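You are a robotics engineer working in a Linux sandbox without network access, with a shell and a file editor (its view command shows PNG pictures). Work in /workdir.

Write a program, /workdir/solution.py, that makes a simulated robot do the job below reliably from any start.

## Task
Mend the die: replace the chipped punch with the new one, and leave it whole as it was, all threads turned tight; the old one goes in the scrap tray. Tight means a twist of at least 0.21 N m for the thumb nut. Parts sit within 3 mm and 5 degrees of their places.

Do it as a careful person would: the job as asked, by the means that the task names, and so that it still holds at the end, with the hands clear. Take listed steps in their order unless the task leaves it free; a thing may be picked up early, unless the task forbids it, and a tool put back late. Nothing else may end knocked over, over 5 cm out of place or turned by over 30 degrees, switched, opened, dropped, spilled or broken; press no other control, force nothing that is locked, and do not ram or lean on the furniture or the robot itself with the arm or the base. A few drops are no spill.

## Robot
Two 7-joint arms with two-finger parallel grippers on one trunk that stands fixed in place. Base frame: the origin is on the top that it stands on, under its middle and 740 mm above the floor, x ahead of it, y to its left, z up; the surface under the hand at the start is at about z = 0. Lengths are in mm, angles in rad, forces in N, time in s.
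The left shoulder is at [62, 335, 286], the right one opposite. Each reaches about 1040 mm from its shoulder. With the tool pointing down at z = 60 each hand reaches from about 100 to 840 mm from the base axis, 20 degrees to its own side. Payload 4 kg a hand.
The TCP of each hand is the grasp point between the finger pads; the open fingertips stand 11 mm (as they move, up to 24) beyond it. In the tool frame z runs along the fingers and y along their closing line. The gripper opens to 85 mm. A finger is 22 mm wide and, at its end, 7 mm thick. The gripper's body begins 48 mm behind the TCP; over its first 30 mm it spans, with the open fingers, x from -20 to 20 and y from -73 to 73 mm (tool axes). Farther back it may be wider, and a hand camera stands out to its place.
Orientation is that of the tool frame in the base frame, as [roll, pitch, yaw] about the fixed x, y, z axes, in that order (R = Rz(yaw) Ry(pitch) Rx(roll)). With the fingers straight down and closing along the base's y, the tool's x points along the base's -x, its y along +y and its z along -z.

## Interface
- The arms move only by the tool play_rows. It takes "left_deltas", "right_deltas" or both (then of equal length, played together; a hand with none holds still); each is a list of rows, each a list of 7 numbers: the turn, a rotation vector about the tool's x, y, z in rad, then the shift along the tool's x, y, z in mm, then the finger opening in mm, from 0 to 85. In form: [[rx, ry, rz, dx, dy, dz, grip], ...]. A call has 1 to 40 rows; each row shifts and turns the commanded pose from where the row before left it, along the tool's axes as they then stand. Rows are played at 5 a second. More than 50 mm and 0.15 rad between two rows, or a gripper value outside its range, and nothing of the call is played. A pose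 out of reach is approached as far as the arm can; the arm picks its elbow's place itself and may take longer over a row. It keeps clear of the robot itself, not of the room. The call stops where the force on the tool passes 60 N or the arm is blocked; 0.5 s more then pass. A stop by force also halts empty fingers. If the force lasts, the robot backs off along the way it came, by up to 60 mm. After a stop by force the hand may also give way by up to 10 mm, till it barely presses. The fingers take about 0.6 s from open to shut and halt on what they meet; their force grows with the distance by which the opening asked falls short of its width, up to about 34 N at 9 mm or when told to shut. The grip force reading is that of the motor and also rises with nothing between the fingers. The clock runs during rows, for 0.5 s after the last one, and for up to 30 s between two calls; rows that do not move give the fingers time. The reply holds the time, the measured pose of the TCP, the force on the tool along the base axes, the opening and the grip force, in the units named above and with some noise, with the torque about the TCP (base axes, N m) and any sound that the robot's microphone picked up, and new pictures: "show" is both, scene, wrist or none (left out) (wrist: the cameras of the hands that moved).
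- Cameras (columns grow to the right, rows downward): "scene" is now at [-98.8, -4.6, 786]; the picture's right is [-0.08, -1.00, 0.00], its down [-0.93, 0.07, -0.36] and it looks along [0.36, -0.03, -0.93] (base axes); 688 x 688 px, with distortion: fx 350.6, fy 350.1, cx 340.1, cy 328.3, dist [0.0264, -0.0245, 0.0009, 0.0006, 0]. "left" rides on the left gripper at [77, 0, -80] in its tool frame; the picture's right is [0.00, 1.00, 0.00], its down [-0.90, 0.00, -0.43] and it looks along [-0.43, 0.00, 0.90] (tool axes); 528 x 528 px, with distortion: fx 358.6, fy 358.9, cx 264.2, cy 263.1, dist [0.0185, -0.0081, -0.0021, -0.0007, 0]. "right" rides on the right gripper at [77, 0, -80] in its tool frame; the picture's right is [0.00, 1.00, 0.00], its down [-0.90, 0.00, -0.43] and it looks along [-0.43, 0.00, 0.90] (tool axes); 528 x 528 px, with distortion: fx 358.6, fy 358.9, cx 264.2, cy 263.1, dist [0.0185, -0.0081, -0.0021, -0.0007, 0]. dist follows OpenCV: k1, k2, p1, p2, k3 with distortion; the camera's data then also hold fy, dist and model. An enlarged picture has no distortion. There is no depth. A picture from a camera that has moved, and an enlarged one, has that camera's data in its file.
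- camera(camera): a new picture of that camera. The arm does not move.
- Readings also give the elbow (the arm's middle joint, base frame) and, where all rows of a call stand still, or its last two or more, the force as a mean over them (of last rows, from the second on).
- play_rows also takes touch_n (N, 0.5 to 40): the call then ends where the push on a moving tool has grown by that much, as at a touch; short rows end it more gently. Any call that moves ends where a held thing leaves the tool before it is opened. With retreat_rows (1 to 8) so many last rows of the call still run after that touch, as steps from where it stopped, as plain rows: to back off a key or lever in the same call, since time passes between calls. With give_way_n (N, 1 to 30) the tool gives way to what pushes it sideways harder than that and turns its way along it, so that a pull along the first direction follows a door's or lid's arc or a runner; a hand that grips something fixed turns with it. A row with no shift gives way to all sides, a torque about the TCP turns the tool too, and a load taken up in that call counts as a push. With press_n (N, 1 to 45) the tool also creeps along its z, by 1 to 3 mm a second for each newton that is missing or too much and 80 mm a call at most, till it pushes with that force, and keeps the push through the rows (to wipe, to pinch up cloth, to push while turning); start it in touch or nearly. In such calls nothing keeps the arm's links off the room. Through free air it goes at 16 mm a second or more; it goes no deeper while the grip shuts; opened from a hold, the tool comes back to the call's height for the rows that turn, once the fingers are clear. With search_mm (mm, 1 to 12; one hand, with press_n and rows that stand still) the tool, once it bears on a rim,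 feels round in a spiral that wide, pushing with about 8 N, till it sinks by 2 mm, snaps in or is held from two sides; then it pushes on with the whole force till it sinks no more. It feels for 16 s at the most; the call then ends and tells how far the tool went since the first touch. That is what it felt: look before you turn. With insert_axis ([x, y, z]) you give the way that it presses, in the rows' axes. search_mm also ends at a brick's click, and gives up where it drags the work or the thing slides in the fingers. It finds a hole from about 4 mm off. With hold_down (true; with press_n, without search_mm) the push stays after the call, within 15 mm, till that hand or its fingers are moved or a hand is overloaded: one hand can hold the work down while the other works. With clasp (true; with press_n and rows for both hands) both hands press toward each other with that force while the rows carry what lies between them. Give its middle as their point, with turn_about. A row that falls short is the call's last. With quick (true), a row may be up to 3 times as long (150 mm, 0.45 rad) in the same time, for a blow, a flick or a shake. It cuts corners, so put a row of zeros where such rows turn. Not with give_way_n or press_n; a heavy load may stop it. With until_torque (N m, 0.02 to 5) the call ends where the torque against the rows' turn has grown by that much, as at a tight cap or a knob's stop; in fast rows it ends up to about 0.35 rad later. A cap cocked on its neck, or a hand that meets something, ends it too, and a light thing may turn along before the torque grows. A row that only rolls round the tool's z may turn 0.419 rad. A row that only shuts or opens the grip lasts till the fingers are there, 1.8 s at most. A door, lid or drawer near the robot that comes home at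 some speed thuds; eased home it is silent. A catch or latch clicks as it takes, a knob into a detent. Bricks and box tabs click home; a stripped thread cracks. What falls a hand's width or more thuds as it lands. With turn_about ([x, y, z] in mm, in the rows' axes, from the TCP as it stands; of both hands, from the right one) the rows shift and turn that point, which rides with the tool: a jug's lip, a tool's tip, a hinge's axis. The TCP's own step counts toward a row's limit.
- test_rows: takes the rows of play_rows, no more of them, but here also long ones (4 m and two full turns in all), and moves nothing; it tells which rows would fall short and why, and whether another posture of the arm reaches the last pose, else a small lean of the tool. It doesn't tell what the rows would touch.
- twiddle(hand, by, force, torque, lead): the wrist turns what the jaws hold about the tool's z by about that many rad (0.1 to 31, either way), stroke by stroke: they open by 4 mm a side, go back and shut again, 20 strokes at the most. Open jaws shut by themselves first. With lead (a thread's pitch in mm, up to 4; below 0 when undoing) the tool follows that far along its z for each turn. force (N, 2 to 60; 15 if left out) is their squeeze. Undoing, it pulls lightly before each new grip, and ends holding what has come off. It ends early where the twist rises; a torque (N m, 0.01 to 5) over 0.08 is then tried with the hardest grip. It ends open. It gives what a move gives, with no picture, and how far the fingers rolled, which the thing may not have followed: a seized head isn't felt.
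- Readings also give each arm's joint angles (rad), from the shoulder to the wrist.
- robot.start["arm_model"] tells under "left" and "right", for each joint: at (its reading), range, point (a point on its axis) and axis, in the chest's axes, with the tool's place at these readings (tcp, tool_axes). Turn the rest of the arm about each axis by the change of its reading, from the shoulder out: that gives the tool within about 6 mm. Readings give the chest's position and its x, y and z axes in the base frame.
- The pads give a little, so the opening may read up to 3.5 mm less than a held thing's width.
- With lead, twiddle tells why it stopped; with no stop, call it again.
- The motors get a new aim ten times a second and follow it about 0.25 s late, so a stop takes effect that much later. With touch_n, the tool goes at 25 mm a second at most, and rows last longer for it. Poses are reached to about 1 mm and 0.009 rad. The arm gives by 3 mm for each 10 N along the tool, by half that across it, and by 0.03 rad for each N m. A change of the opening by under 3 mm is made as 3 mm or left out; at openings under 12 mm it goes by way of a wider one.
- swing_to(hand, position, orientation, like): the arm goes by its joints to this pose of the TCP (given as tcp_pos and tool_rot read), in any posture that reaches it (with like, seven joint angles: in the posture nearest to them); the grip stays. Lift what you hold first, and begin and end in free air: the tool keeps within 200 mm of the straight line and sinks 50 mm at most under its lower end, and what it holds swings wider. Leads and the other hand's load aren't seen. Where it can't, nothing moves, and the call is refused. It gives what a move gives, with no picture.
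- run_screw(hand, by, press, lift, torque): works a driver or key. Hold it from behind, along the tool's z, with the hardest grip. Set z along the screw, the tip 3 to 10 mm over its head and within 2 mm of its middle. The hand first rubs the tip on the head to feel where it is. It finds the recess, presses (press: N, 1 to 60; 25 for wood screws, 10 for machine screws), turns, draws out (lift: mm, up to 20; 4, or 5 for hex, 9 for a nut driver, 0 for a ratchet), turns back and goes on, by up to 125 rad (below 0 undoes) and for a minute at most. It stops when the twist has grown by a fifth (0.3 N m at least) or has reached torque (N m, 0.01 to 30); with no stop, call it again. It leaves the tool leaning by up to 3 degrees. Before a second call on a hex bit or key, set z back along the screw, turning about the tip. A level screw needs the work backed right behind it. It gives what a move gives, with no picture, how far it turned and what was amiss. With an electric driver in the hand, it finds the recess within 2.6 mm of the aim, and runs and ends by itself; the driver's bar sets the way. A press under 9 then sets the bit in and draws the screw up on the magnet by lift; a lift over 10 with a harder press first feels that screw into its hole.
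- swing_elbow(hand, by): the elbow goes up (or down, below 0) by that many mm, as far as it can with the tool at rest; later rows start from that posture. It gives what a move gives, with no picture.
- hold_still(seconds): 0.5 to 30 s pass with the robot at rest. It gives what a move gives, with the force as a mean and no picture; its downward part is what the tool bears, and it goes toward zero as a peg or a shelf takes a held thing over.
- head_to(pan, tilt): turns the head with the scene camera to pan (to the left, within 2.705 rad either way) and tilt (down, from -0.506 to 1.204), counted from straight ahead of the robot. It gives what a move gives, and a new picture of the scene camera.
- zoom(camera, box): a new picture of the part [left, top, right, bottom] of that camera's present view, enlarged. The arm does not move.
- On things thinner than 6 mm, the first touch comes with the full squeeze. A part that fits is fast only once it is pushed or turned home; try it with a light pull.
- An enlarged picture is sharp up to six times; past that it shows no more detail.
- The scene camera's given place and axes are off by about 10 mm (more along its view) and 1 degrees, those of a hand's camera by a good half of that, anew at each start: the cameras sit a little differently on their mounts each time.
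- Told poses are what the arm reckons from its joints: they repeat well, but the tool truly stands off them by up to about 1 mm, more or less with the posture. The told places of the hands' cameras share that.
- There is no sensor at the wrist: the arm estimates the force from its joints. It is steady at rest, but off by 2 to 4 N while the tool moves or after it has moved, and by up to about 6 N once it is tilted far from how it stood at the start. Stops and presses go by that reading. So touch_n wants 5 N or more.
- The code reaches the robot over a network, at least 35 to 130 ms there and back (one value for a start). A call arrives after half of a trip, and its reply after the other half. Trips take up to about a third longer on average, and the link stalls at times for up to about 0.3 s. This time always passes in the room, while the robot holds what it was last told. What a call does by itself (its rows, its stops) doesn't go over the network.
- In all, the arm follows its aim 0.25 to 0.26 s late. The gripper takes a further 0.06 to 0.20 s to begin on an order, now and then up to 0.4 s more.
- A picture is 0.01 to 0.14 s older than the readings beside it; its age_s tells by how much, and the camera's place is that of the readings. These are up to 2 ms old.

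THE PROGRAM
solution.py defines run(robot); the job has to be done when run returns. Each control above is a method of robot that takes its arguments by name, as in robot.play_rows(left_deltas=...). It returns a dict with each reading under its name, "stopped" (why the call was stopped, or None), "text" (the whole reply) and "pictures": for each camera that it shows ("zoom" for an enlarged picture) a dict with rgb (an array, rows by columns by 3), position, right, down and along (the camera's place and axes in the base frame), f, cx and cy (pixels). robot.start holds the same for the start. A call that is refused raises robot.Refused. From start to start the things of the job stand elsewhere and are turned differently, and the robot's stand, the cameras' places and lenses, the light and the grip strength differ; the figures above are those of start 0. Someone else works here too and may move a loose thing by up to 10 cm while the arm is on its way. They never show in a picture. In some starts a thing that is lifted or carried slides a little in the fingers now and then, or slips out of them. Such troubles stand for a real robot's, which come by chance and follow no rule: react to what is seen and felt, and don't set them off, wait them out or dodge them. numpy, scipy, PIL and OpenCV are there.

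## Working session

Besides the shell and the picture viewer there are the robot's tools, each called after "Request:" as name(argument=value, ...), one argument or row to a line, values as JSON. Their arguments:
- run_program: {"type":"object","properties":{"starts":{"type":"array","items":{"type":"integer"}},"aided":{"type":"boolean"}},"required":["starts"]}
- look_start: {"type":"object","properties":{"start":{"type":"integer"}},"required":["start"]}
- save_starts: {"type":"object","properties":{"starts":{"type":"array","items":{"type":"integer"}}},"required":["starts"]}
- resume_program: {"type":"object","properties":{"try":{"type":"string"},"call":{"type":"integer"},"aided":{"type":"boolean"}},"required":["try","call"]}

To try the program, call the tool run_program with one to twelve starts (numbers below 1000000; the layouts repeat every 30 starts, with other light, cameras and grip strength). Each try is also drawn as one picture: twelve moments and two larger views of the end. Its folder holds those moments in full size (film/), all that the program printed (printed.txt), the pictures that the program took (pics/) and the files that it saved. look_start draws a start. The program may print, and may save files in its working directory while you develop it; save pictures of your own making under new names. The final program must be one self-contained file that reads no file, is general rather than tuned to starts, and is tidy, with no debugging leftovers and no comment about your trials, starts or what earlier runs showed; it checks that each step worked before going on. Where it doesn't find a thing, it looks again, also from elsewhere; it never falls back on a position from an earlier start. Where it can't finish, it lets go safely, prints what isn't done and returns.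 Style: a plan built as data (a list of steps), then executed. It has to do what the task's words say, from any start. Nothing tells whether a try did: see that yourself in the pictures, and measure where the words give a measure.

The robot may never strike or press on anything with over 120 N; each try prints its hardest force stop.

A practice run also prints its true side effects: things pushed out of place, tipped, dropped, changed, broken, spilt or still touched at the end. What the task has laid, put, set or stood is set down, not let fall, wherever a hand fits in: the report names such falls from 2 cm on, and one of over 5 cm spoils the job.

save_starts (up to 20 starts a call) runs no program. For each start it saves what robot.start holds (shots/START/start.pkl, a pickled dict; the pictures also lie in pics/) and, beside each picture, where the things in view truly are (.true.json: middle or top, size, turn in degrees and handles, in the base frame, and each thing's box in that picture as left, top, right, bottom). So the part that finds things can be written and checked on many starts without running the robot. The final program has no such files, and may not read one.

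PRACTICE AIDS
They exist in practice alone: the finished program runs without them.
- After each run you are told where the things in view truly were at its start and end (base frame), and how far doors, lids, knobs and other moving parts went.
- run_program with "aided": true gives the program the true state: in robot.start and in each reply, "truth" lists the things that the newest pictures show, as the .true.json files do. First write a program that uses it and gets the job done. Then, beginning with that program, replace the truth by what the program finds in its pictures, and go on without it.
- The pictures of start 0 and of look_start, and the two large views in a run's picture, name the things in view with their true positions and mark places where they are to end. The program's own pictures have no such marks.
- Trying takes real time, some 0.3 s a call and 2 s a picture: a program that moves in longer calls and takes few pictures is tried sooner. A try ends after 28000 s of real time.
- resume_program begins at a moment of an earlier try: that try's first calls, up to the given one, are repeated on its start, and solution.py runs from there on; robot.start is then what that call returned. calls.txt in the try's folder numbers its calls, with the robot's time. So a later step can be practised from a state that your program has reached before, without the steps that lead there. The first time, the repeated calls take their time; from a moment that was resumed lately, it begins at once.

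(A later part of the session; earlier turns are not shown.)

```bash
cd /workdir; cat src/d_arm.py
```

```text
# ---------------------------------------------------------------------------------------- arms

ELBOW_UP = np.array([0, .4, 0, 1.6, 0, 1.1, 0])     # a posture with the tool down and the elbow over the arm
LEVELS = (0, 170, 210, 270, 340, 420)               # the heights at which a hand may cross the bench
HOP = np.array([.8, .8, .8, .8, .8, .8, 1.6])       # the most that each joint turns in one swing
MARGINS = np.array([.1, .03, .1, .03, .1, .03, .15])  # what each joint keeps from its ends
TRIAL = .28                                         # the roll over which a twist is felt


def hand_balls(gap):
    """Balls (x, y, z, radius) in the tool frame that cover the gripper, its camera and the wrist."""
    tip, half, balls = fingertip(gap), gap / 2, []
    for side in (-1, 1):
        balls += [(x, side * (half + out), tip - 1.5, 1.5) for x in (-10, 10) for out in (1, 6)]
        balls += [(x, side * (half + 4), tip - back, 4.5) for x in (-7, 0, 7) for back in (4.5, 12, 20)]
        balls += [(x, side * (half + out), tip - back, radius) for x in (-5, 5)
                  for out, back, radius in ((8, 29, 8.5), (15, 39, 10))]
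        balls += [(0, side * (half + 19), tip - 53, 16), (0, side * (half / 2 + 36), -50, 18),
                  (0, side * 47, -72, 23), (0, side * (half / 2 + 10), -44, 15), (-36, side * 7, -104, 21)]
    balls += [(58, y, -149, 21) for y in (-29, 0, 29)]
    balls += [(0, 0, -70, 23), (80, 0, -91, 23), (50, 0, -118, 20), (0, 0, -112, 42)]
    return np.array(balls + [(0, 0, z, 47) for z in (-150, -190, -230, -270)])


def hand_on(part):
    """The balls of a hand that shuts on the part or lets go of it."""
    return np.vstack([hand_balls(part.opening), hand_balls(part.girth)])


def hand_rising(part):
    """The balls of an upright hand on the part, and of the room that it needs to leave upward."""
    return np.vstack([hand_on(part), hand_on(part) - (0, 0, 50, 0)])


def balls_at(frame, balls):
    centres = placed(frame, balls[:, :3])
    return np.concatenate([centres, np.broadcast_to(balls[:, 3:], centres.shape[:-1] + (1,))], -1)


class Chain:
    """The joints of one arm.  Every method takes many postures at once."""

    def __init__(self, model, chest):
        self.rest_angles, self.limits = np.array(model['at']), np.array(model['range'])
        self.points, self.axes = np.add(model['point'], chest), unit(np.array(model['axis']))
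        self.tool = pose(np.add(model['tcp'], chest), turn(turn_of(np.array(model['tool_axes']).T)))
        self.cross = np.cross(np.eye(3), self.axes[:, None])
        self.shoulder = self.points[1]

    def forward(self, angles):
        """The tool's pose, and a point on each joint's axis with the direction of that axis."""
        change = (angles - self.rest_angles)[..., None, None]
        turns = np.eye(3) + np.sin(change) * self.cross + (1 - np.cos(change)) * (self.cross @ self.cross)
        axes, shift, points, directions = np.eye(3), np.zeros(angles.shape[:-1] + (3,)), [], []
        for joint, (point, axis) in enumerate(zip(self.points, self.axes)):
            points.append(axes @ point + shift)
            axes = axes @ turns[..., joint, :, :]
            directions.append(axes @ axis)
            shift = points[-1] - axes @ point
        return pose(shift, axes) @ self.tool, np.stack(points, -2), np.stack(directions, -2)

    def toward(self, angles, goals):
        """One least-motion step of the joints toward the goals, and how far off the tool was."""
        tool, points, axes = self.forward(angles)
        twist = turn_of(goals[..., :3, :3] @ np.swapaxes(tool[..., :3, :3], -1, -2))
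        error = np.concatenate([(goals - tool)[..., :3, 3] / 1000, twist], -1)
        rates = np.concatenate([np.cross(axes, tool[..., None, :3, 3] - points) / 1000, axes], -1)
        step = rates @ np.linalg.solve(np.swapaxes(rates, -1, -2) @ rates + 1e-5 * np.eye(6), error[..., None])
        step = step[..., 0] / np.maximum(1, np.abs(step).max((-1, -2))[..., None] / .4)
        return angles + step, norm(error, axis=-1)

    def reach(self, angles, goals, steps):
        """The postures near these that come nearest to the goals, and whether they get there."""
        for _ in range(steps):
            angles, error = self.toward(angles, goals)
        return angles, error < .004

    def solve(self, goals):
        """The postures with the elbow up that come nearest to the goals, and whether they get there."""
        tool, points, axes = self.forward(ELBOW_UP)
        wrists = goals[..., :3, 3] - norm(points[5] - tool[:3, 3]) * goals[..., :3, 2]
        swing = wrapped(bearing(wrists - points[1]) - bearing(points[5] - points[1]))
        angles = np.zeros(swing.shape + (7,)) + ELBOW_UP
        angles[..., 0] += swing * np.sign(axes[0, 2])
        angles[..., 6] += (heading(goals) - heading(tool) - swing) * np.sign(axes[6, 2])
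        angles, reached = self.reach(angles, goals, 12)
        return wrapped(angles), reached

    def trail(self, angles, path):
        """The postures in which the arm follows a path from this one, as far as it can."""
        postures = []
        for goal in path:
            angles, reached = self.reach(angles, goal, 3)
            if not reached:
                break
            postures.append(angles)
        return np.reshape(postures, (-1, 7))

    def aloft(self, bearings, radius):
        """Poses of a tool that points down, high over the bench at these bearings from the shoulder."""
        places = self.shoulder + radius * (turn(np.outer(bearings, UP)) @ EAST) + 100 * UP
        return pose(places, pointing(bearings - np.pi / 2))

    def hops(self, first, last, radius):
        """Postures that lead from first to last in short swings: directly, or round the shoulder at this radius."""
        corners = np.array([first, last])
        if radius:
            between = self.solve(self.aloft(bearing(self.forward(corners)[1][:, 5] - self.shoulder), radius))[0]
            between[:, 6] = corners[:, 6]
            corners = np.array([first, *between, last])
        legs = [np.linspace(a, b, int(np.max(np.abs(b - a) / HOP)) + 2)[1:] for a, b in zip(corners, corners[1:])]
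        return np.vstack([first, *legs])

    def balls(self, angles, carried):
        """Balls that cover the arm's links and what is given in the tool's frame."""
        tool, points, _ = self.forward(angles)
        shoulder, elbow, wrist = (points[..., joint, None, :] for joint in (1, 3, 5))
        centres = np.concatenate([shoulder + (elbow - shoulder) * np.linspace(0, 1, 9)[:, None],
                                  elbow + (wrist - elbow) * np.linspace(0, 1, 7)[1:, None]], -2)
        links = np.concatenate([centres, np.full(centres.shape[:-1] + (1,), 54.)], -1)
        return np.concatenate([links, balls_at(tool, carried)], -2)

    def slack(self, angles):
        """How far each joint is from its ends, and the elbow and the wrist from being straight, beyond a margin."""
        spare = np.minimum(angles - self.limits[:, 0], self.limits[:, 1] - angles)
        return np.concatenate([spare - MARGINS, angles[..., [3, 5]] - .3], -1)

    def strain(self, angles, start):
        """A cost for having little slack; it is infinite with none, unless there was no more at the start."""
        slack = self.slack(angles)
        cost = 100 * np.maximum(.22 - slack[..., :7], 0).sum(-1) + 60 * np.maximum(.5 - slack[..., 7:].min(-1), 0)
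        return np.where((slack > np.minimum(self.slack(start) - .05, 0)).all(-1), cost, np.inf)


def clearances(balls, obstacles):
    """The distance of each ball, but for those at the shoulder, from the bench and from each obstacle."""
    centres, radii = balls[..., 3:, :3], balls[..., 3:, 3]
    gaps = [centres[..., 2]] + [thing.distance(centres) - thing.doubt for thing in obstacles]
    return np.stack([gap - radii for gap in gaps], -2)


def line(start, end, pace=30):
    """The poses that lead straight from start to end, one for each row."""
    way, twist = (end - start)[:3, 3], turn_of(start[:3, :3].T @ end[:3, :3])
    count = int(max(norm(way) / pace, norm(twist) / .13)) + 1
    share = np.arange(1, count + 1)[:, None] / count
    return pose(start[:3, 3] + share * way, start[:3, :3] @ turn(share * twist))


class Link:
    """The robot's controls, and its newest readings."""

    def __init__(self, robot):
        self.robot, self.readings = robot, dict(robot.start)

    def call(self, control, **arguments):
        try:
            reply = getattr(self.robot, control)(**arguments)
        except self.robot.Refused as refusal:
            raise NoWay(f'{control} was refused: {refusal}') from None
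        self.readings.update(reply)
        return reply


class Arm:
    """One arm with its gripper and its camera."""
    known = True

    def __init__(self, link, name):
        self.link, self.name = link, name
        self.chain = Chain(link.readings['arm_model'][name], link.readings['chest position'])
        self.camera = Camera(name, link.readings['pictures'][name], 15, self)
        self.upper_arm = Thing('resting upper arm', (rod(126, 345, 700),), pose(self.chain.shoulder * (1, 1, 0)))
        self.grip = self.opening = 85.
        self.load, self.resting = None, False

    def reading(self, what):
        return np.array(self.link.readings[f'{self.name}_{what}'], float)

    @property
    def pose(self):
        return pose(self.reading('tcp_pos'), Rotation.from_euler('xyz', self.reading('tool_rot')).as_matrix())

    @property
    def angles(self):
        return self.reading('joint angles')

    def carried(self):
        """The balls of the hand and of what it holds, in the tool's frame."""
        hand = hand_balls(self.reading('finger_gap'))
        return np.vstack([hand, balls_at(self.load.local, self.load.balls())]) if self.load else hand

    def balls(self):
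        links = self.chain.balls(self.angles, np.zeros((0, 4)))
        return np.vstack([links, balls_at(self.pose, hand_balls(self.reading('finger_gap')))])

    def shape(self):
        """The arm as obstacles to the other one."""
        tool, points, _ = self.chain.forward(self.angles)
        things = [Thing('hand', (rod(220, -190, 30), rod(110, -360, -190)), tool, doubt=10)]
        for start, end in (points[[1, 3]], points[[3, 5]]):
            along = unit(end - start)
            side = unit(np.cross(along, EAST + .1 * NORTH))
            frame = pose(start, np.column_stack([side, np.cross(along, side), along]))
            things.append(Thing('link', (rod(116, 30, norm(end - start) + 50),), frame, doubt=5))
        return things

    # Planning

    def hazard(self, postures, carried, obstacles, least=0.):
        """A cost for each posture that grows near obstacles; it is infinite within the least distance."""
        cost = self.chain.strain(postures, self.angles)
        able = np.isfinite(cost)
        gaps = clearances(self.chain.balls(postures[able], carried), obstacles)
        nearest, crowding = gaps.min(-1), np.clip(5 - gaps, 0, 5).sum((-1, -2)) / 3
        nearness = (np.clip(25 - nearest, 0, 25) ** 2).sum(-1) / 25
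        cost[able] += np.where((nearest > least).all(-1), nearness + crowding, np.inf)
        return cost

    def leeway(self, carried, obstacles):
        """The least distances to keep from here on: none, or a little less than the arm has already."""
        return np.minimum(clearances(self.chain.balls(self.angles, carried), obstacles).min(-1) - 1.5, 0)

    def rate(self, goals, carried, obstacles):
        """The cost of standing at each goal; it is infinite where that cannot be."""
        postures, reached = self.chain.solve(goals)
        cost = np.full(len(goals), np.inf)
        cost[reached] = self.hazard(postures[reached], carried, obstacles) + 2 * np.abs(postures[reached, 6])
        return cost

    def blind(self, goals, points, obstacles):
        """For each goal, whether something would stand between the hand's camera and the point."""
        eyes = (goals @ self.camera.mount)[:, :3, 3]
        return np.any([thing.hides(eyes, points) for thing in obstacles], axis=0)

    def route(self, goal, obstacles):
        """The best way to the goal: a pose to rise to, postures to swing through, a pose to descend from."""
        start, carried, chain = self.pose, self.carried(), self.chain
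        least, options = self.leeway(carried, obstacles), []
        for radii in ((None,), (170, 250, 340, 450)):
            for level in sorted({max(level, min(start[2, 3], goal[2, 3])) for level in LEVELS}):
                out, over = (raised(end, max(level - end[2, 3], 0)) for end in (start, goal))
                up, down = line(start, out, 20), np.concatenate([[over], line(over, goal, 20)])
                rise, fall = chain.trail(self.angles, up), chain.trail(chain.solve(over)[0], down)
                for radius in radii if len(rise) == len(up) and len(fall) == len(down) else ():
                    hops = chain.hops(rise[-1], fall[0], radius)
                    postures = np.vstack([rise, *np.linspace(hops[:-1], hops[1:], 16, axis=1), fall])
                    times = .01 + np.abs(np.diff(postures, axis=0)).max(-1)
                    cost = times @ (3 + self.hazard(postures[1:], carried, obstacles, least))
                    cost += max(120 - level, 0) / 2
                    if np.isfinite(cost):
                        options.append((cost, out, hops[1:-1], over))
            if options and min(option[0] for option in options) < 40:
                break
        if not options:
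            raise NoWay(f'the {self.name} arm finds no way there')
        return min(options, key=lambda option: option[0])[1:]

    def rows(self, path):
        """The rows that lead along the path; what rounding takes from one is made up in the next."""
        rows, reached = [], self.pose
        for goal in path:
            step = inv(reached) @ goal
            twist, shift = np.round(turn_of(step[:3, :3]), 3), np.round(step[:3, 3], 1)
            reached = reached @ pose(shift, turn(twist))
            rows.append([*twist.tolist(), *shift.tolist(), self.grip])
        return rows

    def accepts(self, path):
        """Whether the robot itself finds that it can follow the path."""
        chosen = np.unique(np.linspace(0, len(path) - 1, 40).round().astype(int))
        reply = self.link.call('test_rows', **{f'{self.name}_deltas': self.rows(path[chosen])})
        return 'fall short' not in reply['text']

    def free_roll(self, way, carried, obstacles):
        """How far the tool can roll about its axis from here, this way round (1 or -1)."""
        path = self.pose @ spun(way * np.arange(1, 66) / 10)
        costs = self.hazard(self.chain.trail(self.angles, path), carried, obstacles, self.leeway(carried, obstacles))
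        count = np.argmax(np.append(np.isinf(costs), True))
        while count > 0 and not self.accepts(path[:count]):
            count = max(count - 3, 0)
        return count / 10

    # Moving

    def play(self, rows, **options):
        """Play any number of rows.  Returns why they were stopped, if they were."""
        self.resting = False
        for first in range(0, len(rows), 40):
            reply = self.link.call('play_rows', **{f'{self.name}_deltas': rows[first:first + 40]}, **options)
            if any(float(distance) > 3 for distance in re.findall(r'short by ([\d.]+) mm', reply['text'])):
                raise NoWay(f'the {self.name} arm falls short')
            if reply['stopped']:
                return reply['stopped']
        return None

    def still(self, count=1):
        return [[0, 0, 0, 0, 0, 0, self.grip]] * count

    def follow(self, path):
        stopped = self.play(self.rows(path) + self.still())
        if stopped:
            raise Mishap(f'the {self.name} arm was stopped: {stopped}')

    def move(self, goal, pace=20):
        self.follow(line(self.pose, goal, pace))

    def approach(self, goal):
        """Go straight to the goal, ready to stop at a touch."""
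        if self.play(self.rows(line(self.pose, goal, 5)), touch_n=12):
            raise Mishap(f'the {self.name} hand met something')

    def align(self, goal):
        """Go to a goal nearby and trim until the arm reports itself there."""
        for _ in range(4):
            self.move(goal)
            off = inv(self.pose) @ goal
            if norm(off[:2, 3]) < .45 and abs(off[2, 3]) < .7 and norm(turn_of(off[:3, :3])) < .008:
                return

    def feel(self, height, force, pace=2.):
        """Go straight up or down by this height, slowly, unless the tool meets that force first."""
        return self.play(self.rows(line(self.pose, raised(self.pose, height), pace)), touch_n=force)

    def lift(self, height, force, pace):
        """Whether the hand rises by this height against less than that force.  A stretched arm may just bend."""
        goal = self.pose[2, 3] + height
        return not self.feel(height, force, pace) and self.pose[2, 3] > goal - 4.5

    def swing(self, goal, posture):
        self.resting = False
        reply = self.link.call('swing_to', hand=self.name, position=goal[:3, 3].tolist(), like=posture.tolist(),
                               orientation=Rotation.from_matrix(goal[:3, :3]).as_euler('xyz').tolist())
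        if reply['stopped']:
            raise Mishap(f'the {self.name} arm was stopped: {reply["stopped"]}')

    def travel(self, goals, obstacles, ends):
        """Go through free air to the first goal from which the hand can go on to its end; tell which it is."""
        for number, (goal, end) in enumerate(zip(goals[:6], ends)):
            try:
                out, hops, over = self.route(goal, obstacles)
                if out[2, 3] > self.pose[2, 3] + 2:
                    self.move(out, pace=30)
                for posture in hops:
                    self.swing(self.chain.forward(posture)[0], posture)
                self.swing(over, self.chain.solve(over)[0])
            except NoWay:
                continue
            if self.accepts(np.concatenate([line(over, goal), line(goal, end)])):
                if over[2, 3] > goal[2, 3] + 2:
                    self.move(goal, pace=30)
                return number
        raise NoWay(f'the {self.name} arm finds no way there')

    def open(self, gap):
        self.grip = self.opening = float(gap)
        self.play(self.still(1))

    def torques(self):
        """The torque about the tool's axis along a short roll, with the friction of the arm's own joints in it."""
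        torques = []
        for _ in range(4):
            self.roll(TRIAL / 4, pace=TRIAL / 7, rest=0)
            torques.append(self.reading('ft_torque')[2])
        return torques

    def shut(self, part):
        self.grip = 0.
        self.play(self.still(1))
        self.play(self.still(2))
        if not self.grips(part):
            raise Mishap(f'the fingers did not close on the {part.name}')

    def grips(self, part):
        return -5 < self.reading('finger_gap') - part.girth < 3

    def roll(self, angle, rise=0., pace=.2, rest=1, **options):
        """Roll about the tool's axis while drawing back along it."""
        count = int(abs(angle) / pace) + 1
        marks = np.round(np.linspace(0, -rise, count + 1), 1)
        rows = [[0, 0, angle / count, 0, 0, float(step), self.grip] for step in np.diff(marks).round(1)]
        return self.play(rows + self.still(rest), **options)
```

```bash
cd /workdir; cat src/e_shop.py
```

```text
# ------------------------------------------------------------------------------------- looking

SAFE = 145          # at this height a fingertip or a part's foot clears all but the leaflet


def hovers(ends, level):
    """The poses over these from which a hand comes down: safely high or, for want of room, a little behind."""
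    return raised(ends, SAFE - level), raised(ends, min(SAFE - level, 60)) @ pose(-30 * UP)


class Shop:
    """The robot at its bench: how it gets about, looks, and finds things."""

    def __init__(self, robot):
        self.link = Link(robot)
        self.arms = [Arm(self.link, name) for name in ('right', 'left')]    # the one at work comes first
        self.head = None
        self.bench = Bench([arm.chain.points[0] * (1, 1, 0) for arm in self.arms])

    # Getting about

    def other(self, arm):
        return self.arms[self.arms[0] is arm]

    def obstacles(self, arm, *ignored):
        """What is in the arm's way even when the other one rests."""
        loads = [each.load for each in self.arms]
        return self.bench.besides(*ignored, *loads) + self.bench.walls + [self.other(arm).upper_arm]

    def around(self, arm, *ignored):
        """What is in the arm's way just now."""
        return self.obstacles(arm, *ignored) + self.other(arm).shape()

    def travel(self, arm, goals):
        arm.travel(goals, self.around(arm), goals)

    def get_over(self, arm, ends, level):
        """Bring the hand over one of these poses, at which a part's foot is at this level; tell which."""
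        above, behind = hovers(ends, level)
        try:
            return arm.travel(above, self.around(arm), ends)
        except NoWay:
            return arm.travel(behind, self.around(arm), ends)

    def rest(self, arm):
        """Take the arm up, and as far out to its own side as there is room."""
        if not arm.resting:
            outward, radii = grid(np.radians(np.arange(-70, 91, 10)), [260, 330]).T
            goals = arm.chain.aloft(outward * np.sign(arm.chain.shoulder[1]), radii[:, None])
            costs = arm.rate(goals, arm.carried(), self.around(arm)) - 30 * outward - radii / 20
            self.travel(arm, ranked(goals, costs))
            arm.resting = True

    def rest_both(self):
        for arm in self.arms:
            self.rest(arm)

    def engage(self, arm):
        """Make this arm the one at work."""
        self.arms.sort(key=lambda each: each is not arm)
        self.rest(self.arms[1])
        if not arm.camera.calibrated:
            self.calibrate(arm)

    # Looking

    def view(self, camera, point=None, radius=None):
        """What the camera sees: everything, or a ball round a point."""
        box = [0, 0, camera.size, camera.size] if point is None else camera.box(point, radius)
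        picture = self.link.call('zoom', camera=camera.name, box=box)['pictures']['zoom']
        return View(picture, camera, np.vstack([arm.balls() for arm in self.arms]))

    def lookouts(self, arm, point, offset=(-10, 0, 165), wanted=None, ignored=()):
        """Poses of the tool that have the point in sight and at this offset, with their costs."""
        headings, leans = grid(HEADINGS, np.radians([0, 20, -20, 40, -40])).T
        goals = pose(point, pointing(headings, leans)) @ pose(np.negative(offset))
        costs = arm.rate(goals, arm.carried(), self.obstacles(arm)) + 80 * np.abs(leans)
        if wanted is not None:
            costs += 60 * np.abs(wrapped(headings - wanted))
        return goals, np.where(arm.blind(goals, point, self.obstacles(arm, *ignored)), np.inf, costs)

    def look_at(self, point, ignored=()):
        """Bring the camera of one hand over the point, and tell which arm it is."""
        options = [(arm, *self.lookouts(arm, point, ignored=ignored)) for arm in self.arms]
        options.sort(key=lambda option: option[2].min() + 100 * (option[0] is not self.arms[0]))
        for arm, goals, costs in options:
            if np.isfinite(costs).any():
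                self.engage(arm)
                try:
                    self.travel(arm, ranked(goals, costs))
                    return arm
                except NoWay:
                    continue
        raise NoWay('neither hand can look there')

    def calibrate(self, arm):
        """Find how the hand's camera truly sits, from four views of the die."""
        bench, die, views, places = self.bench, self.bench.die, [], []
        outward = bearing(die.centre - arm.chain.shoulder) - np.pi / 2
        arm.open(85)
        for swing, offset in ((-2.3, (-10, 40, 170)), (-.8, (-10, -50, 110)), (.8, (-10, 50, 170)), (2.3, (-10, -40, 110))):
            self.travel(arm, ranked(*self.lookouts(arm, die.centre + 80 * UP, offset, outward + swing, bench.things)))
            views.append(self.view(arm.camera))
            if bench.match(die, views[-1], 30) < MATCH / 2 and not bench.spot(die, views[-1]):
                die.lose()
                raise Mishap('the die is not where it was')
            places.append(die.pose[:2, 3])
        rows = np.vstack([np.hstack([np.eye(2), -view.pose[:2, :3]]) for view in views])
        shifts = np.linalg.lstsq(rows, np.ravel(np.subtract(places, places[-1])), rcond=.1)[0]
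        die.pose = pose((*shifts[:2], 0)) @ die.pose
        for view in views:
            view.pose, view.doubt = view.pose @ pose(shifts[2:]), 1
        group = bench.group(die)
        settle(views, group, bench.besides(*group), pose(die.centre), [5, 5, 0, 0, 0, .05],
               (4, 3, 3, 2, 2, *FINE), camera_leeway=[5, 5, 5, .012, .012, .012])
        if min(agreement(view, group, bench.besides(*group)) for view in views) < MATCH:
            raise Mishap(f'the views from the {arm.name} hand do not agree')
        arm.camera.adopt(views[0], doubt=1)
        for view in views:
            bench.refresh(view)
        die.doubt = 1

    def overlook(self, view):
        """Take from a view of the head's camera the bench and the large things on it."""
        bench = self.bench
        bench.trace(view)
        for thing in (bench.die, bench.leaflet, bench.tray, bench.rack):
            if not thing.known or thing.doubt >= view.doubt:
                bench.spot(thing, view)
        bench.note_free(view)

    def survey(self):
        """Take the arms out of the picture and look over the whole bench."""
        self.rest_both()
        self.overlook(self.view(self.head))

    def look_round(self):
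        """Get a first idea of the bench."""
        self.head = Camera('scene', self.link.call('head_to', pan=0, tilt=1.2)['pictures']['scene'], doubt=25)
        self.overlook(self.view(self.head))
        self.survey()

    def take_stock(self):
        """Measure the die from nearby, and set the head's picture of the bench right by it."""
        die = self.bench.die
        self.find(die)
        self.engage(min(self.arms, key=lambda arm: abs(norm((die.centre - arm.chain.shoulder)[:2]) - 440)))
        self.rest_both()
        view, measured = self.view(self.head, die.centre, die.extent + 30), die.pose
        if self.bench.confirm(die, view):
            view.pose = pose((measured - die.pose)[:3, 3]) @ view.pose
            self.head.adopt(view, doubt=10)
            die.pose, die.doubt = measured, 1
        self.overlook(self.view(self.head))

    def locate(self, arm, thing, colour=None):
        """Measure a thing with the hand's camera.  One that has been moved calls for a new plan."""
        before, doubt = thing.pose, thing.doubt
        view = self.view(arm.camera, thing.centre, thing.extent + 12 + doubt)
        if not self.bench.confirm(thing, view, colour):
            if not self.bench.spot(thing, self.view(arm.camera)):
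                thing.lose()
                raise Mishap(f'the {thing.name} is not where it was')
        if norm((thing.pose - before)[:3, 3]) > 12 + doubt or norm((thing.pose - before)[:3, 2]) > .5:
            raise Mishap(f'the {thing.name} has moved')

    def inspect(self, thing):
        """Go and measure a thing, and what stands near it."""
        arm = self.look_at(thing.centre + 15 * UP, self.bench.group(thing))
        self.locate(arm, thing)
        self.bench.refresh(self.view(arm.camera))

    def searches(self, thing):
        """Sets of views in which to look for a thing: from the head, then from the hands all over the bench."""
        top, last = self.bench.top, thing.centre if thing.doubt else self.bench.die.centre
        if thing.doubt:
            yield from self.sweep([last])
        self.rest_both()
        yield [self.view(self.head, point, 260) for point in tiling(top, 300)]
        points = tiling(top, 200)
        distances = norm((points - last)[:, :2], axis=-1)
        yield from self.sweep(ranked(points, np.where(distances < 500, distances, np.inf)))

    def sweep(self, points):
        for point in points:
            try:
                arm = self.look_at(point * (1, 1, 0) + 40 * UP, self.bench.things)
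            except NoWay:
                continue
            view = self.view(arm.camera)
            self.bench.refresh(view)
            yield [view]

    def verify(self, thing):
        """Whether a close look shows the thing where it is thought to be, or leads to it; if not, forget it."""
        for _ in range(3):
            try:
                self.inspect(thing)
                return True
            except Mishap:
                if not thing.known:
                    break
        thing.lose()
        return False

    def find(self, thing):
        """Make sure that it is known where the thing is."""
        tried = []
        for views in self.searches(thing) if not thing.known else ():
            found = [(*each, view.doubt) for view in views for each in self.bench.candidates(thing, view)]
            for _, where, doubt in sorted(found, key=lambda each: -each[0]):
                if all(np.abs((where - other)[:3, 2:] * (30, 1)).max() > doubt + 5 for other in tried):
                    tried.append(where)
                    self.bench.enter(thing, where, doubt)
                    if self.verify(thing):
                        return
        if not thing.known:
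            raise Mishap(f'the {thing.name} is nowhere to be seen')


def tiling(top, spacing):
    """Points that are spread evenly over the bench, about this far apart."""
    sides = top.body.length, top.body.width
    counts = [int(np.ceil(side / spacing)) for side in sides]
    return placed(top.pose, grid(*(side * ((np.arange(count) + .5) / count - .5) for side, count in zip(sides, counts)), [0]))
```

```bash
cd /workdir; cat src/f_job.py
```

```text
# ------------------------------------------------------------------------------------ handling

LEANS = np.radians([0, 15, -15, 30, -30, 45, -45, 60, -60])
OFFERS = grid(np.arange(-2.8, 2.8, 1.1), np.arange(-2.2, 2.3, 1.1), [0, -.02, .02])     # shifts in x and y, and turns
OFFERS = ranked(OFFERS, norm((OFFERS + (.9, 0, 0)) * (1, 1.1, 70), axis=-1))    # with which a part is tried on the die
MIRRORING = 'other'     # the colour of a part close to the hand, which it mirrors
TIGHT = .35         # N m: the twist that a nut must be felt to hold, which is 0.21 and a margin for noise
LEAD = PITCH / (2 * np.pi)


class Job(Shop):
    """What the hands do."""

    def __init__(self, robot):
        super().__init__(robot)
        self.tries = Counter()      # how often each hand and lean has been tried in the present step

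    def find(self, thing):
        """A search leads far and high, so it is made with empty hands."""
        if not thing.known:
            self.recover(put_down=True)
        super().find(thing)

    # Choosing a hold

    def rate_holds(self, arm, part, tools, places):
        """The cost of each pose of the tool with the part in its place: there, over it, and for seeing it."""
        hand, obstacles = hand_on(part), self.obstacles(arm, part)
        screens = [thing for thing in obstacles if thing is not self.bench.die]
        tops = placed(places, (part.body.top + 3) * UP[None])[:, 0]
        costs = np.where(arm.blind(raised(tools, 40), tops, screens), np.inf, arm.rate(tools, hand, obstacles))
        able = np.isfinite(costs)
        if able.any():
            above, behind = (np.where(arm.blind(over, tops[able], screens), np.inf, arm.rate(over, hand, obstacles))
                             for over in hovers(tools[able], places[0, 2, 3]))
            costs[able] += np.minimum(above, behind + 40)
        return costs

    def placings(self, arm, part, hold, targets):
        """The targets at which the arm can let go of the part held thus, best first; the least cost; the drop."""
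        for drop, first in itertools.product((1, 6, 11), range(0, len(targets), 240)):
            some = targets[first:first + 240]
            costs = self.rate_holds(arm, part, raised(some @ inv(hold), drop), some) + np.arange(len(some)) / 8
            if np.isfinite(costs).any():
                return ranked(some, costs), costs.min() + first / 8 + 20 * drop, drop
        return targets[:0], np.inf, 0

    def holds(self, part, targets):
        """The ways (arm, lean, grasps) to take the part so that it can be brought to a target, best first."""
        options, best = [], np.inf
        for lean, arm in itertools.product(LEANS, self.arms):
            cost = 300 * abs(lean) + 40 * (arm is not self.arms[0]) + 50 * self.tries[arm.name, lean]
            if cost < best:
                grasps = part.grasps(lean)
                costs = self.rate_holds(arm, part, grasps, np.broadcast_to(part.pose, grasps.shape))
                for alike in [costs < np.inf] if part.round else np.diag(costs < np.inf):
                    if alike.any():
                        costs[alike] += self.placings(arm, part, inv(grasps[alike][0]) @ part.pose, targets)[1]
                if np.isfinite(costs).any():
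                    options.append((cost + costs.min(), arm, lean, ranked(grasps, costs)))
                    best = min(best, options[-1][0])
        return [option[1:] for option in sorted(options, key=lambda option: option[0])]

    def stopover(self, part, targets):
        """A place on the bench to which one hold brings the part and from which another takes it on."""
        start, spots = part.pose, self.bench.spots(part, spacing=10)
        postures = sorted(part.postures, key=lambda posture: abs(posture[2, 2] - start[2, 2]))
        for spot, posture in itertools.product(spots[7 * self.tries.total()::5][:120], postures):
            part.pose = spot @ posture
            onward = self.holds(part, targets)
            part.pose = start
            if onward and self.holds(part, part.turnings(spot @ posture)):
                return part.turnings(spot @ posture)
        raise NoWay(f'no hold brings the {part.name} there')

    # Taking up

    def hover(self, arm, part, grasps):
        """Bring the open hand over the part, and measure it from there."""
        self.engage(arm)
        arm.open(part.opening)
        self.get_over(arm, grasps, part.pose[2, 3])
        if part.carrier is self.bench.die:
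            self.locate(arm, part.carrier)
        self.locate(arm, part)

    def straddle(self, arm, part, lean=0.):
        """From over the part, lower the open fingers to either side of it."""
        lift = part.handle_height + 14
        arm.approach(raised(part.grasp_like(arm.pose, lean), lift))
        self.locate(arm, part, MIRRORING)
        grasp = part.grasp_like(arm.pose, lean)
        arm.align(raised(grasp, lift))
        if arm.feel(grasp[2, 3] - arm.pose[2, 3], 8, pace=3):
            if arm.pose[2, 3] > grasp[2, 3] + 3:
                raise Mishap(f'the fingers met something at the {part.name}')
            arm.move(raised(arm.pose, 2))

    def draw(self, arm, part, force):
        """Lift the gripped part clear, and tell whether it came; one that holds fast is left where it is."""
        start, carrier = arm.pose, part.carrier
        part.hand_over(arm)
        arm.load = part
        if not (arm.lift(6, force, pace=1) and arm.lift(part.entry if carrier else 10, force + 6, pace=3)):
            if arm.grips(part):
                arm.move(start)
                part.hand_over(carrier)
                arm.load = None
                return False
        self.check_grip(arm)
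        return True

    def take(self, part, targets):
        """Take the part up with a hold that suits one of the targets."""
        for arm, lean, grasps in self.holds(part, targets):
            self.tries[arm.name, lean] += 1
            try:
                self.hover(arm, part, grasps)
            except NoWay:
                continue
            self.straddle(arm, part, lean)
            arm.shut(part)
            if not self.draw(arm, part, 20):
                raise Mishap(f'the {part.name} is stuck')
            return
        raise NoWay(f'neither hand gets at the {part.name}')

    # Putting down

    @staticmethod
    def check_grip(arm):
        if not arm.grips(arm.load):
            raise Mishap(f'the {arm.load.name} has slipped out of the fingers')

    def check_hold(self, arm):
        """Measure how the part lies in the fingers, where it may have slid."""
        self.check_grip(arm)
        part, before = arm.load, arm.load.local
        view = self.view(arm.camera, part.centre, part.extent + 10)
        spans, leeway = [6, 0, 8, 0, .2, 0], [2, 1.5, 1.5, .01, .04, .01]
        if fit(view, [part], self.bench.besides(part), spans, leeway, arm.pose[:3, :3], MIRRORING) < .7 * MATCH:
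            part.local = before

    def look_below(self, arm, carrier, target):
        """Check the place where the held part is to go; a plate is held aside for that."""
        part, over = arm.load, arm.pose
        if part.body.width:
            point = (carrier.pose @ target if carrier else target)[:3, 3]
            goals, costs = [], []
            for side in (-100, 100, -70, 70):
                offset = 0, side, over[2, 3] - point[2]
                lookouts, cost = self.lookouts(arm, point, offset, heading(over), self.bench.things)
                goals.append(lookouts)
                costs.append(cost - abs(side))
            self.travel(arm, ranked(np.concatenate(goals), np.concatenate(costs)))
        if carrier:
            self.locate(arm, carrier)
        else:
            self.bench.refresh(self.view(arm.camera))
            if self.bench.room(part, target[None])[0] < 6:
                raise Mishap(f'there is no room for the {part.name} after all')
        if part.body.width:
            self.travel(arm, over[None])

    def lower(self, arm, carrier, target, drop):
        """Lower the held part until it rests at the target, which is given in the carrier's frame."""
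        part, fitting = arm.load, carrier is self.bench.die
        entry = part.entry if fitting else 12 + drop
        drop = 9 if fitting and part.body.flanks else drop      # a punch that far in slides home by itself
        offers = OFFERS[(OFFERS[:, 2] == 0) | (not part.round)][:16] if fitting else np.zeros((2, 3))

        def goal(x=0, y=0, twist=0):
            shift = pose(pointing(heading(arm.pose)) @ (x, y, 0))
            return shift @ (carrier.pose @ target if carrier else target) @ spun(twist) @ inv(part.local)

        self.check_hold(arm)
        arm.approach(raised(goal(), entry))
        for offer in offers:
            self.check_hold(arm)
            arm.align(raised(goal(*offer), entry))
            touched = arm.feel(goal()[2, 3] - 8 - arm.pose[2, 3], 6)
            if fitting and part.body.width and arm.pose[2, 3] > goal()[2, 3] + 2 and part.pose[2, 3] < SHOULDER - 3:
                touched = arm.feel(goal()[2, 3] - 8 - arm.pose[2, 3], 10)       # the plate only rubs on the posts
            self.check_grip(arm)
            if touched and arm.pose[2, 3] < goal()[2, 3] + drop + 2:
                return
            arm.move(raised(arm.pose, goal()[2, 3] + entry - arm.pose[2, 3]), pace=6)
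        raise Mishap(f'the {part.name} does not go down')

    def put(self, arm, carrier, targets):
        """Put the held part down at one of the targets, and see that it is there."""
        part = arm.load
        self.check_hold(arm)
        targets, _, drop = self.placings(arm, part, part.local, targets)
        if not len(targets):
            raise NoWay(f'the {part.name} cannot be put there as it is held')
        target = targets[self.get_over(arm, raised(targets @ inv(part.local), drop), targets[0, 2, 3])]
        target = inv(carrier.pose) @ target if carrier else target
        self.look_below(arm, carrier, target)
        self.lower(arm, carrier, target, drop)
        arm.open(part.opening)
        arm.load, part.carrier, part.local, part.doubt = None, carrier, target, 1
        arm.move(raised(arm.pose, 45), pace=10)
        try:
            self.locate(arm, part)
        except Mishap:
            if carrier is not self.bench.tray:
                raise
            self.locate(arm, carrier)       # it has rolled over between the tray's walls, red on red
            self.bench.enter(part, carrier.pose @ PUNCH_LYING, doubt=1)

    def bring(self, part, carrier):
        """See to it that the part is on the die, in the tray or, with no carrier, on the bench."""
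        bench = self.bench
        for thing in (bench.die, carrier or bench.die, part):
            self.find(thing)
        if part.carrier is carrier:
            return
        if part.carrier not in self.arms:
            if part.doubt > 2:
                self.inspect(part)
            if not self.holds(part, self.targets(part, carrier)):
                spots = self.stopover(part, self.targets(part, carrier))
                self.take(part, spots)
                self.put(part.carrier, None, spots)
            self.take(part, self.targets(part, carrier))
        self.put(part.carrier, carrier, self.targets(part, carrier))

    def targets(self, part, carrier):
        """The poses in which the part may be put on this carrier."""
        if carrier is None:
            return self.bench.spots(part)
        if carrier is self.bench.die:
            return part.turnings(carrier.pose @ part.seat)
        return np.concatenate([part.turnings(carrier.pose @ pose((x, 0, TRAY_FLOOR))) for x in (0, -20, 20)])

    # Turning nuts

    def reach_nut(self, nut):
        """Set the fingers of the hand that has most room to turn on either side of the nut."""
        options = []
        for arm in self.arms:
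            grasps = nut.grasps(0.)
            costs = arm.rate(grasps, hand_rising(nut), self.obstacles(arm, nut))
            free = np.isfinite(costs)
            room = sum(np.cumprod([np.roll(free, way * step) for step in range(12)], axis=0).sum(0) for way in (1, -1))
            if free.any():
                merit = room.max() - 3 * (arm is not self.arms[0]) - 6 * self.tries[arm.name, 0]
                options.append((merit, arm, ranked(grasps, costs - 20 * room)))
        for _, arm, grasps in sorted(options, key=lambda option: -option[0]):
            self.tries[arm.name, 0] += 1
            try:
                self.hover(arm, nut, grasps)
            except NoWay:
                continue
            self.straddle(arm, nut)
            return arm
        raise NoWay(f'neither hand gets at the {nut.name}')

    def strokes(self, nut, way):
        """Set the open hand at the nut for stroke after stroke.  Yields the arm, the nut's height and the stroke."""
        arm = self.reach_nut(nut)
        back, forth = (arm.free_roll(each, hand_rising(nut), self.around(arm, nut)) for each in (-way, way))
        back, stroke = min(back, 6), min(back + forth, 6)
        if stroke < 2.4 * TRIAL:
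            raise Mishap(f'there is no room to turn the {nut.name}')
        start = heading(arm.pose) + way * back
        for _ in range(int(2 * THREAD / LEAD / stroke)):
            if arm.roll(-way * back):
                raise Mishap(f'the {arm.name} hand met something')
            self.locate(arm, nut, MIRRORING)
            arm.align(nut.grasp_like(arm.pose))
            yield arm, nut.local[2, 3] - NUT_HOME, stroke
            back = wrapped(way * (start - heading(arm.pose)) - 3) + 3

    def unscrew(self, nut):
        """Turn the nut up its stud until a light pull takes it off."""
        for arm, height, stroke in self.strokes(nut, -1):
            rise = min(stroke * LEAD, max(THREAD - height, 0))
            arm.shut(nut)
            arm.roll(-stroke, rise)
            nut.pose = raised(nut.pose, rise)
            if height + rise > THREAD - 2.5 and self.draw(arm, nut, 8):
                return
            arm.open(nut.opening)
        raise Mishap(f'the {nut.name} does not come off')

    def screw_down(self, nut):
        """Turn the nut down its stud until it sits on the plate and has held a twist in two strokes."""
        firm = 0
        for arm, height, stroke in self.strokes(nut, 1):
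            nearly_home = height - stroke * LEAD < 3
            angle = min(stroke - 2 * TRIAL * nearly_home, 2 * TRIAL if firm else np.inf)
            sink = min(angle * LEAD, max(height, 0))
            arm.shut(nut)
            arm.roll(angle, -sink, pace=.1 if nearly_home else .2, until_torque=1.8 * TIGHT)
            nut.pose = raised(nut.pose, -sink)
            peak = max(arm.reading('ft_torque')[2], *arm.torques()) if nearly_home else 0
            arm.open(nut.opening)
            if nearly_home and peak - np.mean(arm.torques()) > TIGHT:
                firm += 1
            if firm >= 2 and height < 3.5:
                arm.move(raised(arm.pose, 45), pace=10)
                self.locate(arm, nut)
                return
        raise Mishap(f'the {nut.name} does not come tight')

    # Steps

    def take_off(self, part):
        self.find(self.bench.die)
        self.find(part)
        if part in self.bench.nuts and part.carrier is self.bench.die:
            self.unscrew(part)
        self.bring(part, None)

    def scrap(self, part):
        self.bring(part, self.bench.tray)

    def put_on(self, part):
        self.bring(part, self.bench.die)
        if part in self.bench.nuts:
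            self.screw_down(part)

    def set_aside(self, arm):
        """Put what the hand holds on the bench, upright if that can be done."""
        part = arm.load
        for posture in part.postures:
            try:
                return self.put(arm, None, self.bench.spots(part) @ posture)
            except NoWay:
                continue
        raise NoWay(f'there is no place for the {part.name}')

    def recover(self, put_down):
        """After a mishap, free the hands and raise them; what is still held may be put on the bench."""
        for arm in self.arms:
            if arm.load and not arm.grips(arm.load):
                arm.load.lose()
                arm.load = None
            if not arm.load and arm.grip != arm.opening:
                arm.open(arm.opening)
            if arm.pose[2, 3] < SAFE + 25:
                arm.feel(SAFE + 30 - arm.pose[2, 3], 20, pace=5)
            if arm.load and put_down:
                self.set_aside(arm)

    def start_afresh(self, things):
        """Empty the hands, look at the bench anew and doubt what is known of these things."""
        self.recover(put_down=True)
        for thing in things:
            if thing.carrier is None:
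                thing.lose()
        if self.head:
            self.survey()

    def perform(self, action, things):
        """Do one step, trying again after each mishap.  Tells whether it is done."""
        self.tries.clear()
        last = None
        for attempt in range(12):
            try:
                if attempt % 4 == 3:
                    self.start_afresh(things)
                elif attempt:
                    self.recover(put_down=isinstance(last, NoWay) and attempt % 2 == 0)
                action(self, *things)
                return True
            except Mishap as mishap:
                print(f'  {mishap}')
                last = mishap
        return False

    def give_up(self):
        """Put down what is held and take the hands away, as far as that can be done."""
        for put_down in (True, True, False):
            try:
                self.recover(put_down)
                self.rest_both()
                return
            except Mishap as mishap:
                print(f'  {mishap}')


# ---------------------------------------------------------------------------------------- plan

PLAN = [
    ('look round', Job.look_round),
    ('take stock of the bench', Job.take_stock),
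    ('find the scrap tray', Job.find, 'scrap tray'),
    ('find the new punch', Job.find, 'new punch'),
    ('unscrew the first nut', Job.take_off, 'first nut'),
    ('unscrew the second nut', Job.take_off, 'second nut'),
    ('lift off the shank plate', Job.take_off, 'shank plate'),
    ('lift off the backing plate', Job.take_off, 'backing plate'),
    ('put the chipped punch in the scrap tray', Job.scrap, 'chipped punch'),
    ('put in the new punch', Job.put_on, 'new punch'),
    ('put back the backing plate', Job.put_on, 'backing plate'),
    ('put back the shank plate', Job.put_on, 'shank plate'),
    ('screw the first nut on tight', Job.put_on, 'first nut'),
    ('screw the second nut on tight', Job.put_on, 'second nut'),
    ('take the hands away', Job.rest_both),
]


def run(robot):
    job = Job(robot)
    for number, (text, action, *names) in enumerate(PLAN):
        print(text)
        if not job.perform(action, [job.bench[name] for name in names]):
            job.give_up()
            print('Not done: ' + '; '.join(step[0] for step in PLAN[number:]) + '.')
            return
    print('The die is mended.')
```

```bash
cd /workdir; cat dev/all.sh; cat dev/dbg.py | head -60; tail -n +11 /tmp/all3.txt | cut -c1-1200
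```

```text
#!/bin/bash
# usage: all.sh OUT flags seeds...
export OMP_NUM_THREADS=1 OPENBLAS_NUM_THREADS=1; cd /workdir; out=$1; fl=$2; shift 2
printf '%s\n' "$@" | xargs -P2 -I{} python3 dev/mock.py {} $fl > $out 2>&1
"""exec'd or run: dbg.py SEED[:N] ... -> stops at the Nth mishap, draws"""
_n=__name__; __name__='x'; exec(open('/workdir/dev/mock.py').read()); __name__=_n
import traceback
class Stop(BaseException): pass
def plan_map(job,m,extra=(),size=500):
    b=job.bench; k=size/1300; im=np.full((size,size,3),255,np.uint8)
    P=lambda p:tuple(np.int32([(650-p[1])*k,(850-p[0])*k]).tolist())
    for c in FLOOR_PLAN[b.free][::3]: cv2.circle(im,P(c),1,(200,240,200),-1)
    for t,col in[(t,(0,0,0)) for t in b.besides()+b.walls+[b.top]]:
        for s in t.solids:
            pts=np.array([[-1,-1,0],[1,-1,0],[1,1,0],[-1,1,0]])*[s.length/2,s.width/2,0] if s.width else circle(9)*s.length/2
            cv2.polylines(im,[np.array([P(p) for p in placed(t.pose,pts+[s.x,s.y,min(s.top,50) if t is b.top else s.top])])],True,col)
    for a in job.arms:
        for x in a.balls(): cv2.circle(im,P(x),int(x[3]*k),(255,0,0) if a.name=='left' else(0,0,255))
    for T in extra: cv2.line(im,P(T[:3,3]),P(T[:3,3]+77*T[:3,0]),(255,0,255),2); cv2.circle(im,P(T[:3,3]),3,(255,0,255),-1)
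    return im
def until(seed,n=1,trouble=0):
    m=Mock(seed,trouble); box={'views':[],'n':0}; G=globals()
    I=Job.__init__; V_=Shop.view
    def init(s,r): I(s,r); box['job']=s
    def view(s,*a): v=V_(s,*a); box['views']=box['views'][-3:]+[(v,{t:t.pose.copy() for t in s.bench.besides()})]; return v
    def pr(*a):
        if a[0].startswith('  '):
            box['n']+=1
            if box['n']>=n: box['exc']=sys.exc_info(); raise Stop
        else: box['step']=a[0]
    T_=Arm.travel
    def travel(s,g,o,e):
        try: return T_(s,g,o,e)
        except NoWay: box['noway']=(s,g,o,m.t); raise
    Arm.travel=travel; Job.__init__=init; Shop.view=view; G['print']=pr
    try: run(m)
    except Stop: pass
    finally: Arm.travel=T_; Job.__init__=I; Shop.view=V_; del G['print']
    fr={}; tb=box['exc'][2] if 'exc' in box else None
    while tb: fr[tb.tb_frame.f_code.co_name]=tb.tb_frame.f_locals; tb=tb.tb_next
    print(seed,'t%.0f'%m.t,box['step'],'|',box.get('exc',[0,0])[1],'|','>'.join(fr),m.log)
    return m,box['job'],fr,box
def why(arm,goals,obs,ends=None,n=2):
    c=arm.chain; start=arm.pose; car=arm.carried(); least=arm.leeway(car,obs); names=['bench']+[t.name for t in obs]
    print(' ',arm.name,'q',arm.angles,'at',start[:3,3],'ngoals',len(goals),'load',arm.load and arm.load.name)
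    for goal in goals[:n]:
        print('  goal',goal[:3,3],'lean %.2f'%np.arccos(-goal[2,2].clip(-1,1)),'q',c.solve(goal)[0]); out_=[]
        for level in sorted({max(l,min(start[2,3],goal[2,3])) for l in LEVELS}):
            out,over=(raised(e,max(level-e[2,3],0)) for e in(start,goal)); up,down=line(start,out,20),np.concatenate([[over],line(over,goal,20)])
            rise,fall=c.trail(arm.angles,up),c.trail(c.solve(over)[0],down)
            if len(rise)<len(up) or len(fall)<len(down): out_.append('%d short'%level); continue
            hops=c.hops(rise[-1],fall[0],0); r=[]
            for nm,P in(('rise',rise),('swing',np.vstack(np.linspace(hops[:-1],hops[1:],16,axis=1))),('fall',fall)):
                g=clearances(c.balls(P,car),obs).min(-1)-least
                if np.isinf(c.strain(P,arm.angles)).any(): r.append(nm+':strain')
                if g.min()<=0: r.append('%s:%s%.0f'%(nm,names[g.min(0).argmin()],g.min()))
            out_.append('%d %s'%(level,','.join(r) or 'OK'))
        print('    ',' | '.join(out_))
if __name__=='__main__':
    ims=[]; tr=int(next((a[2:] for a in sys.argv if a.startswith('-t')),0))
    for a in sys.argv[1:]:
        if a[0]=='-': continue
        m,job,fr,box=until(*(list(map(int,a.split(':')))+[1])[:2],tr)
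        T=box.get('noway')
38 BAD ['shank plate', 'backing plate'] t 2011 real 297 {'zoom': 412, 'play': 311, 'swing': 509, 'test': 238} [(41, 'moved new punch [-53.18  51.11]'), (231, 'slide second nut'), (397, 'slide first nut'), (653, 'slip out backing plate')] ['the right arm was stopped: the held thing left', 'the backing plate is nowhere to be seen', 'the backing plate is nowhere to be seen', 'the backing plate is nowhere to be seen', 'the backing plate is nowhere to be seen']
42 BAD ['shank plate', 'backing plate'] t 2659 real 285 {'zoom': 412, 'swing': 741, 'test': 272, 'play': 311} [(40, 'moved new punch [39.75 23.  ]'), (394, 'slide second nut'), (437, 'slide shank plate'), (522, 'slip out backing plate')] ['the left arm was stopped: the held thing left', 'the backing plate is nowhere to be seen', 'the backing plate is nowhere to be seen', 'the backing plate is nowhere to be seen', 'the backing plate is nowhere to be seen']
43 BAD ['shank plate', 'backing plate'] t 762 real 317 {'zoom': 105, 'swing': 105, 'test': 48, 'play': 193} [(31, 'moved die [-14.55  14.91]'), (224, 'slide second nut'), (390, 'slide first nut'), (477, 'slide backing plate'), (629, 'slide new punch'), (676, 'slip out backing plate')] ['the left arm was stopped: the held thing left', 'no hold brings the backing plate there', 'no hold brings the backing plate there', 'no hold brings the backing plate there', 'no hold brings the backing plate there']
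41 BAD ['first nut'] t 1036 real 899 {'zoom': 131, 'swing': 114, 'test': 59, 'play': 318} [(71, 'moved scrap tray [-32.28  52.4 ]'), (393, 'slide first nut'), (393, 'slip out first nut'), (421, 'slide shank plate')] ['the left arm was stopped: the held thing left', 'no hold brings the second nut there', 'no hold brings the second nut there', 'no hold brings the second nut there', 'no hold brings the second nut there']
```

```bash
cd /workdir; sed -n 60,80p dev/dbg.py; grep -n "slip\|def drop\|def fall" dev/mock.py | head -20; wc -l dev/mock.py
```

```text
        T=box.get('noway')
        ims.append(plan_map(job,m,T[1][:6] if T else []))
        if T and m.t-T[3]<1: why(*T[:3])
        t=fr.get('locate',{}).get('thing') or fr.get('check_hold',{}).get('part') or job.bench.die
        for v,poses in box['views'][-2:]*('-p' in sys.argv):
            t.pose=poses.get(t,t.pose); g=job.bench.group(t)
            ims.append(cv2.putText(cv2.resize(draw(v,g,job.bench.besides(*g)),(500,500)),'%s %.2f'%(a,agreement(v,g,job.bench.besides(*g))),(5,20),0,.6,(255,255,0),2))
    sheet(ims,3,os.environ.get('OUT','/workdir/m.png'))
31:        s.h={n:0. for n in b.nuts}; s.wound={n:.3 for n in b.nuts}; s.moved=False; s.slipat=r.integers(150,900) if trouble&2 else -1; s.carry=0
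77:    def release(s,h,slip=False):
81:        if fall>12 and not slip: s.note('FALL %s %.0f'%(p.name,fall))
83:        if P[2,2]>.997 and not(slip and p.body.flanks) or not p.body.flanks or z>20: P=flat(*P[:2,3],yaw,z)
85:            s.note('lies %s'%p.name); P=flat(*P[:2,3],bearing(P[:3,2]) if not slip else s.rng.uniform(0,6),4*(z>3))@PUNCH_LYING
172:            if s.carry*8>=s.slipat>0 and z<20: s.slipat=-1; s.note('slip out %s'%p.name); s.release(h,True); s.gap[h]=0; return 'the held thing left'
254 dev/mock.py
```

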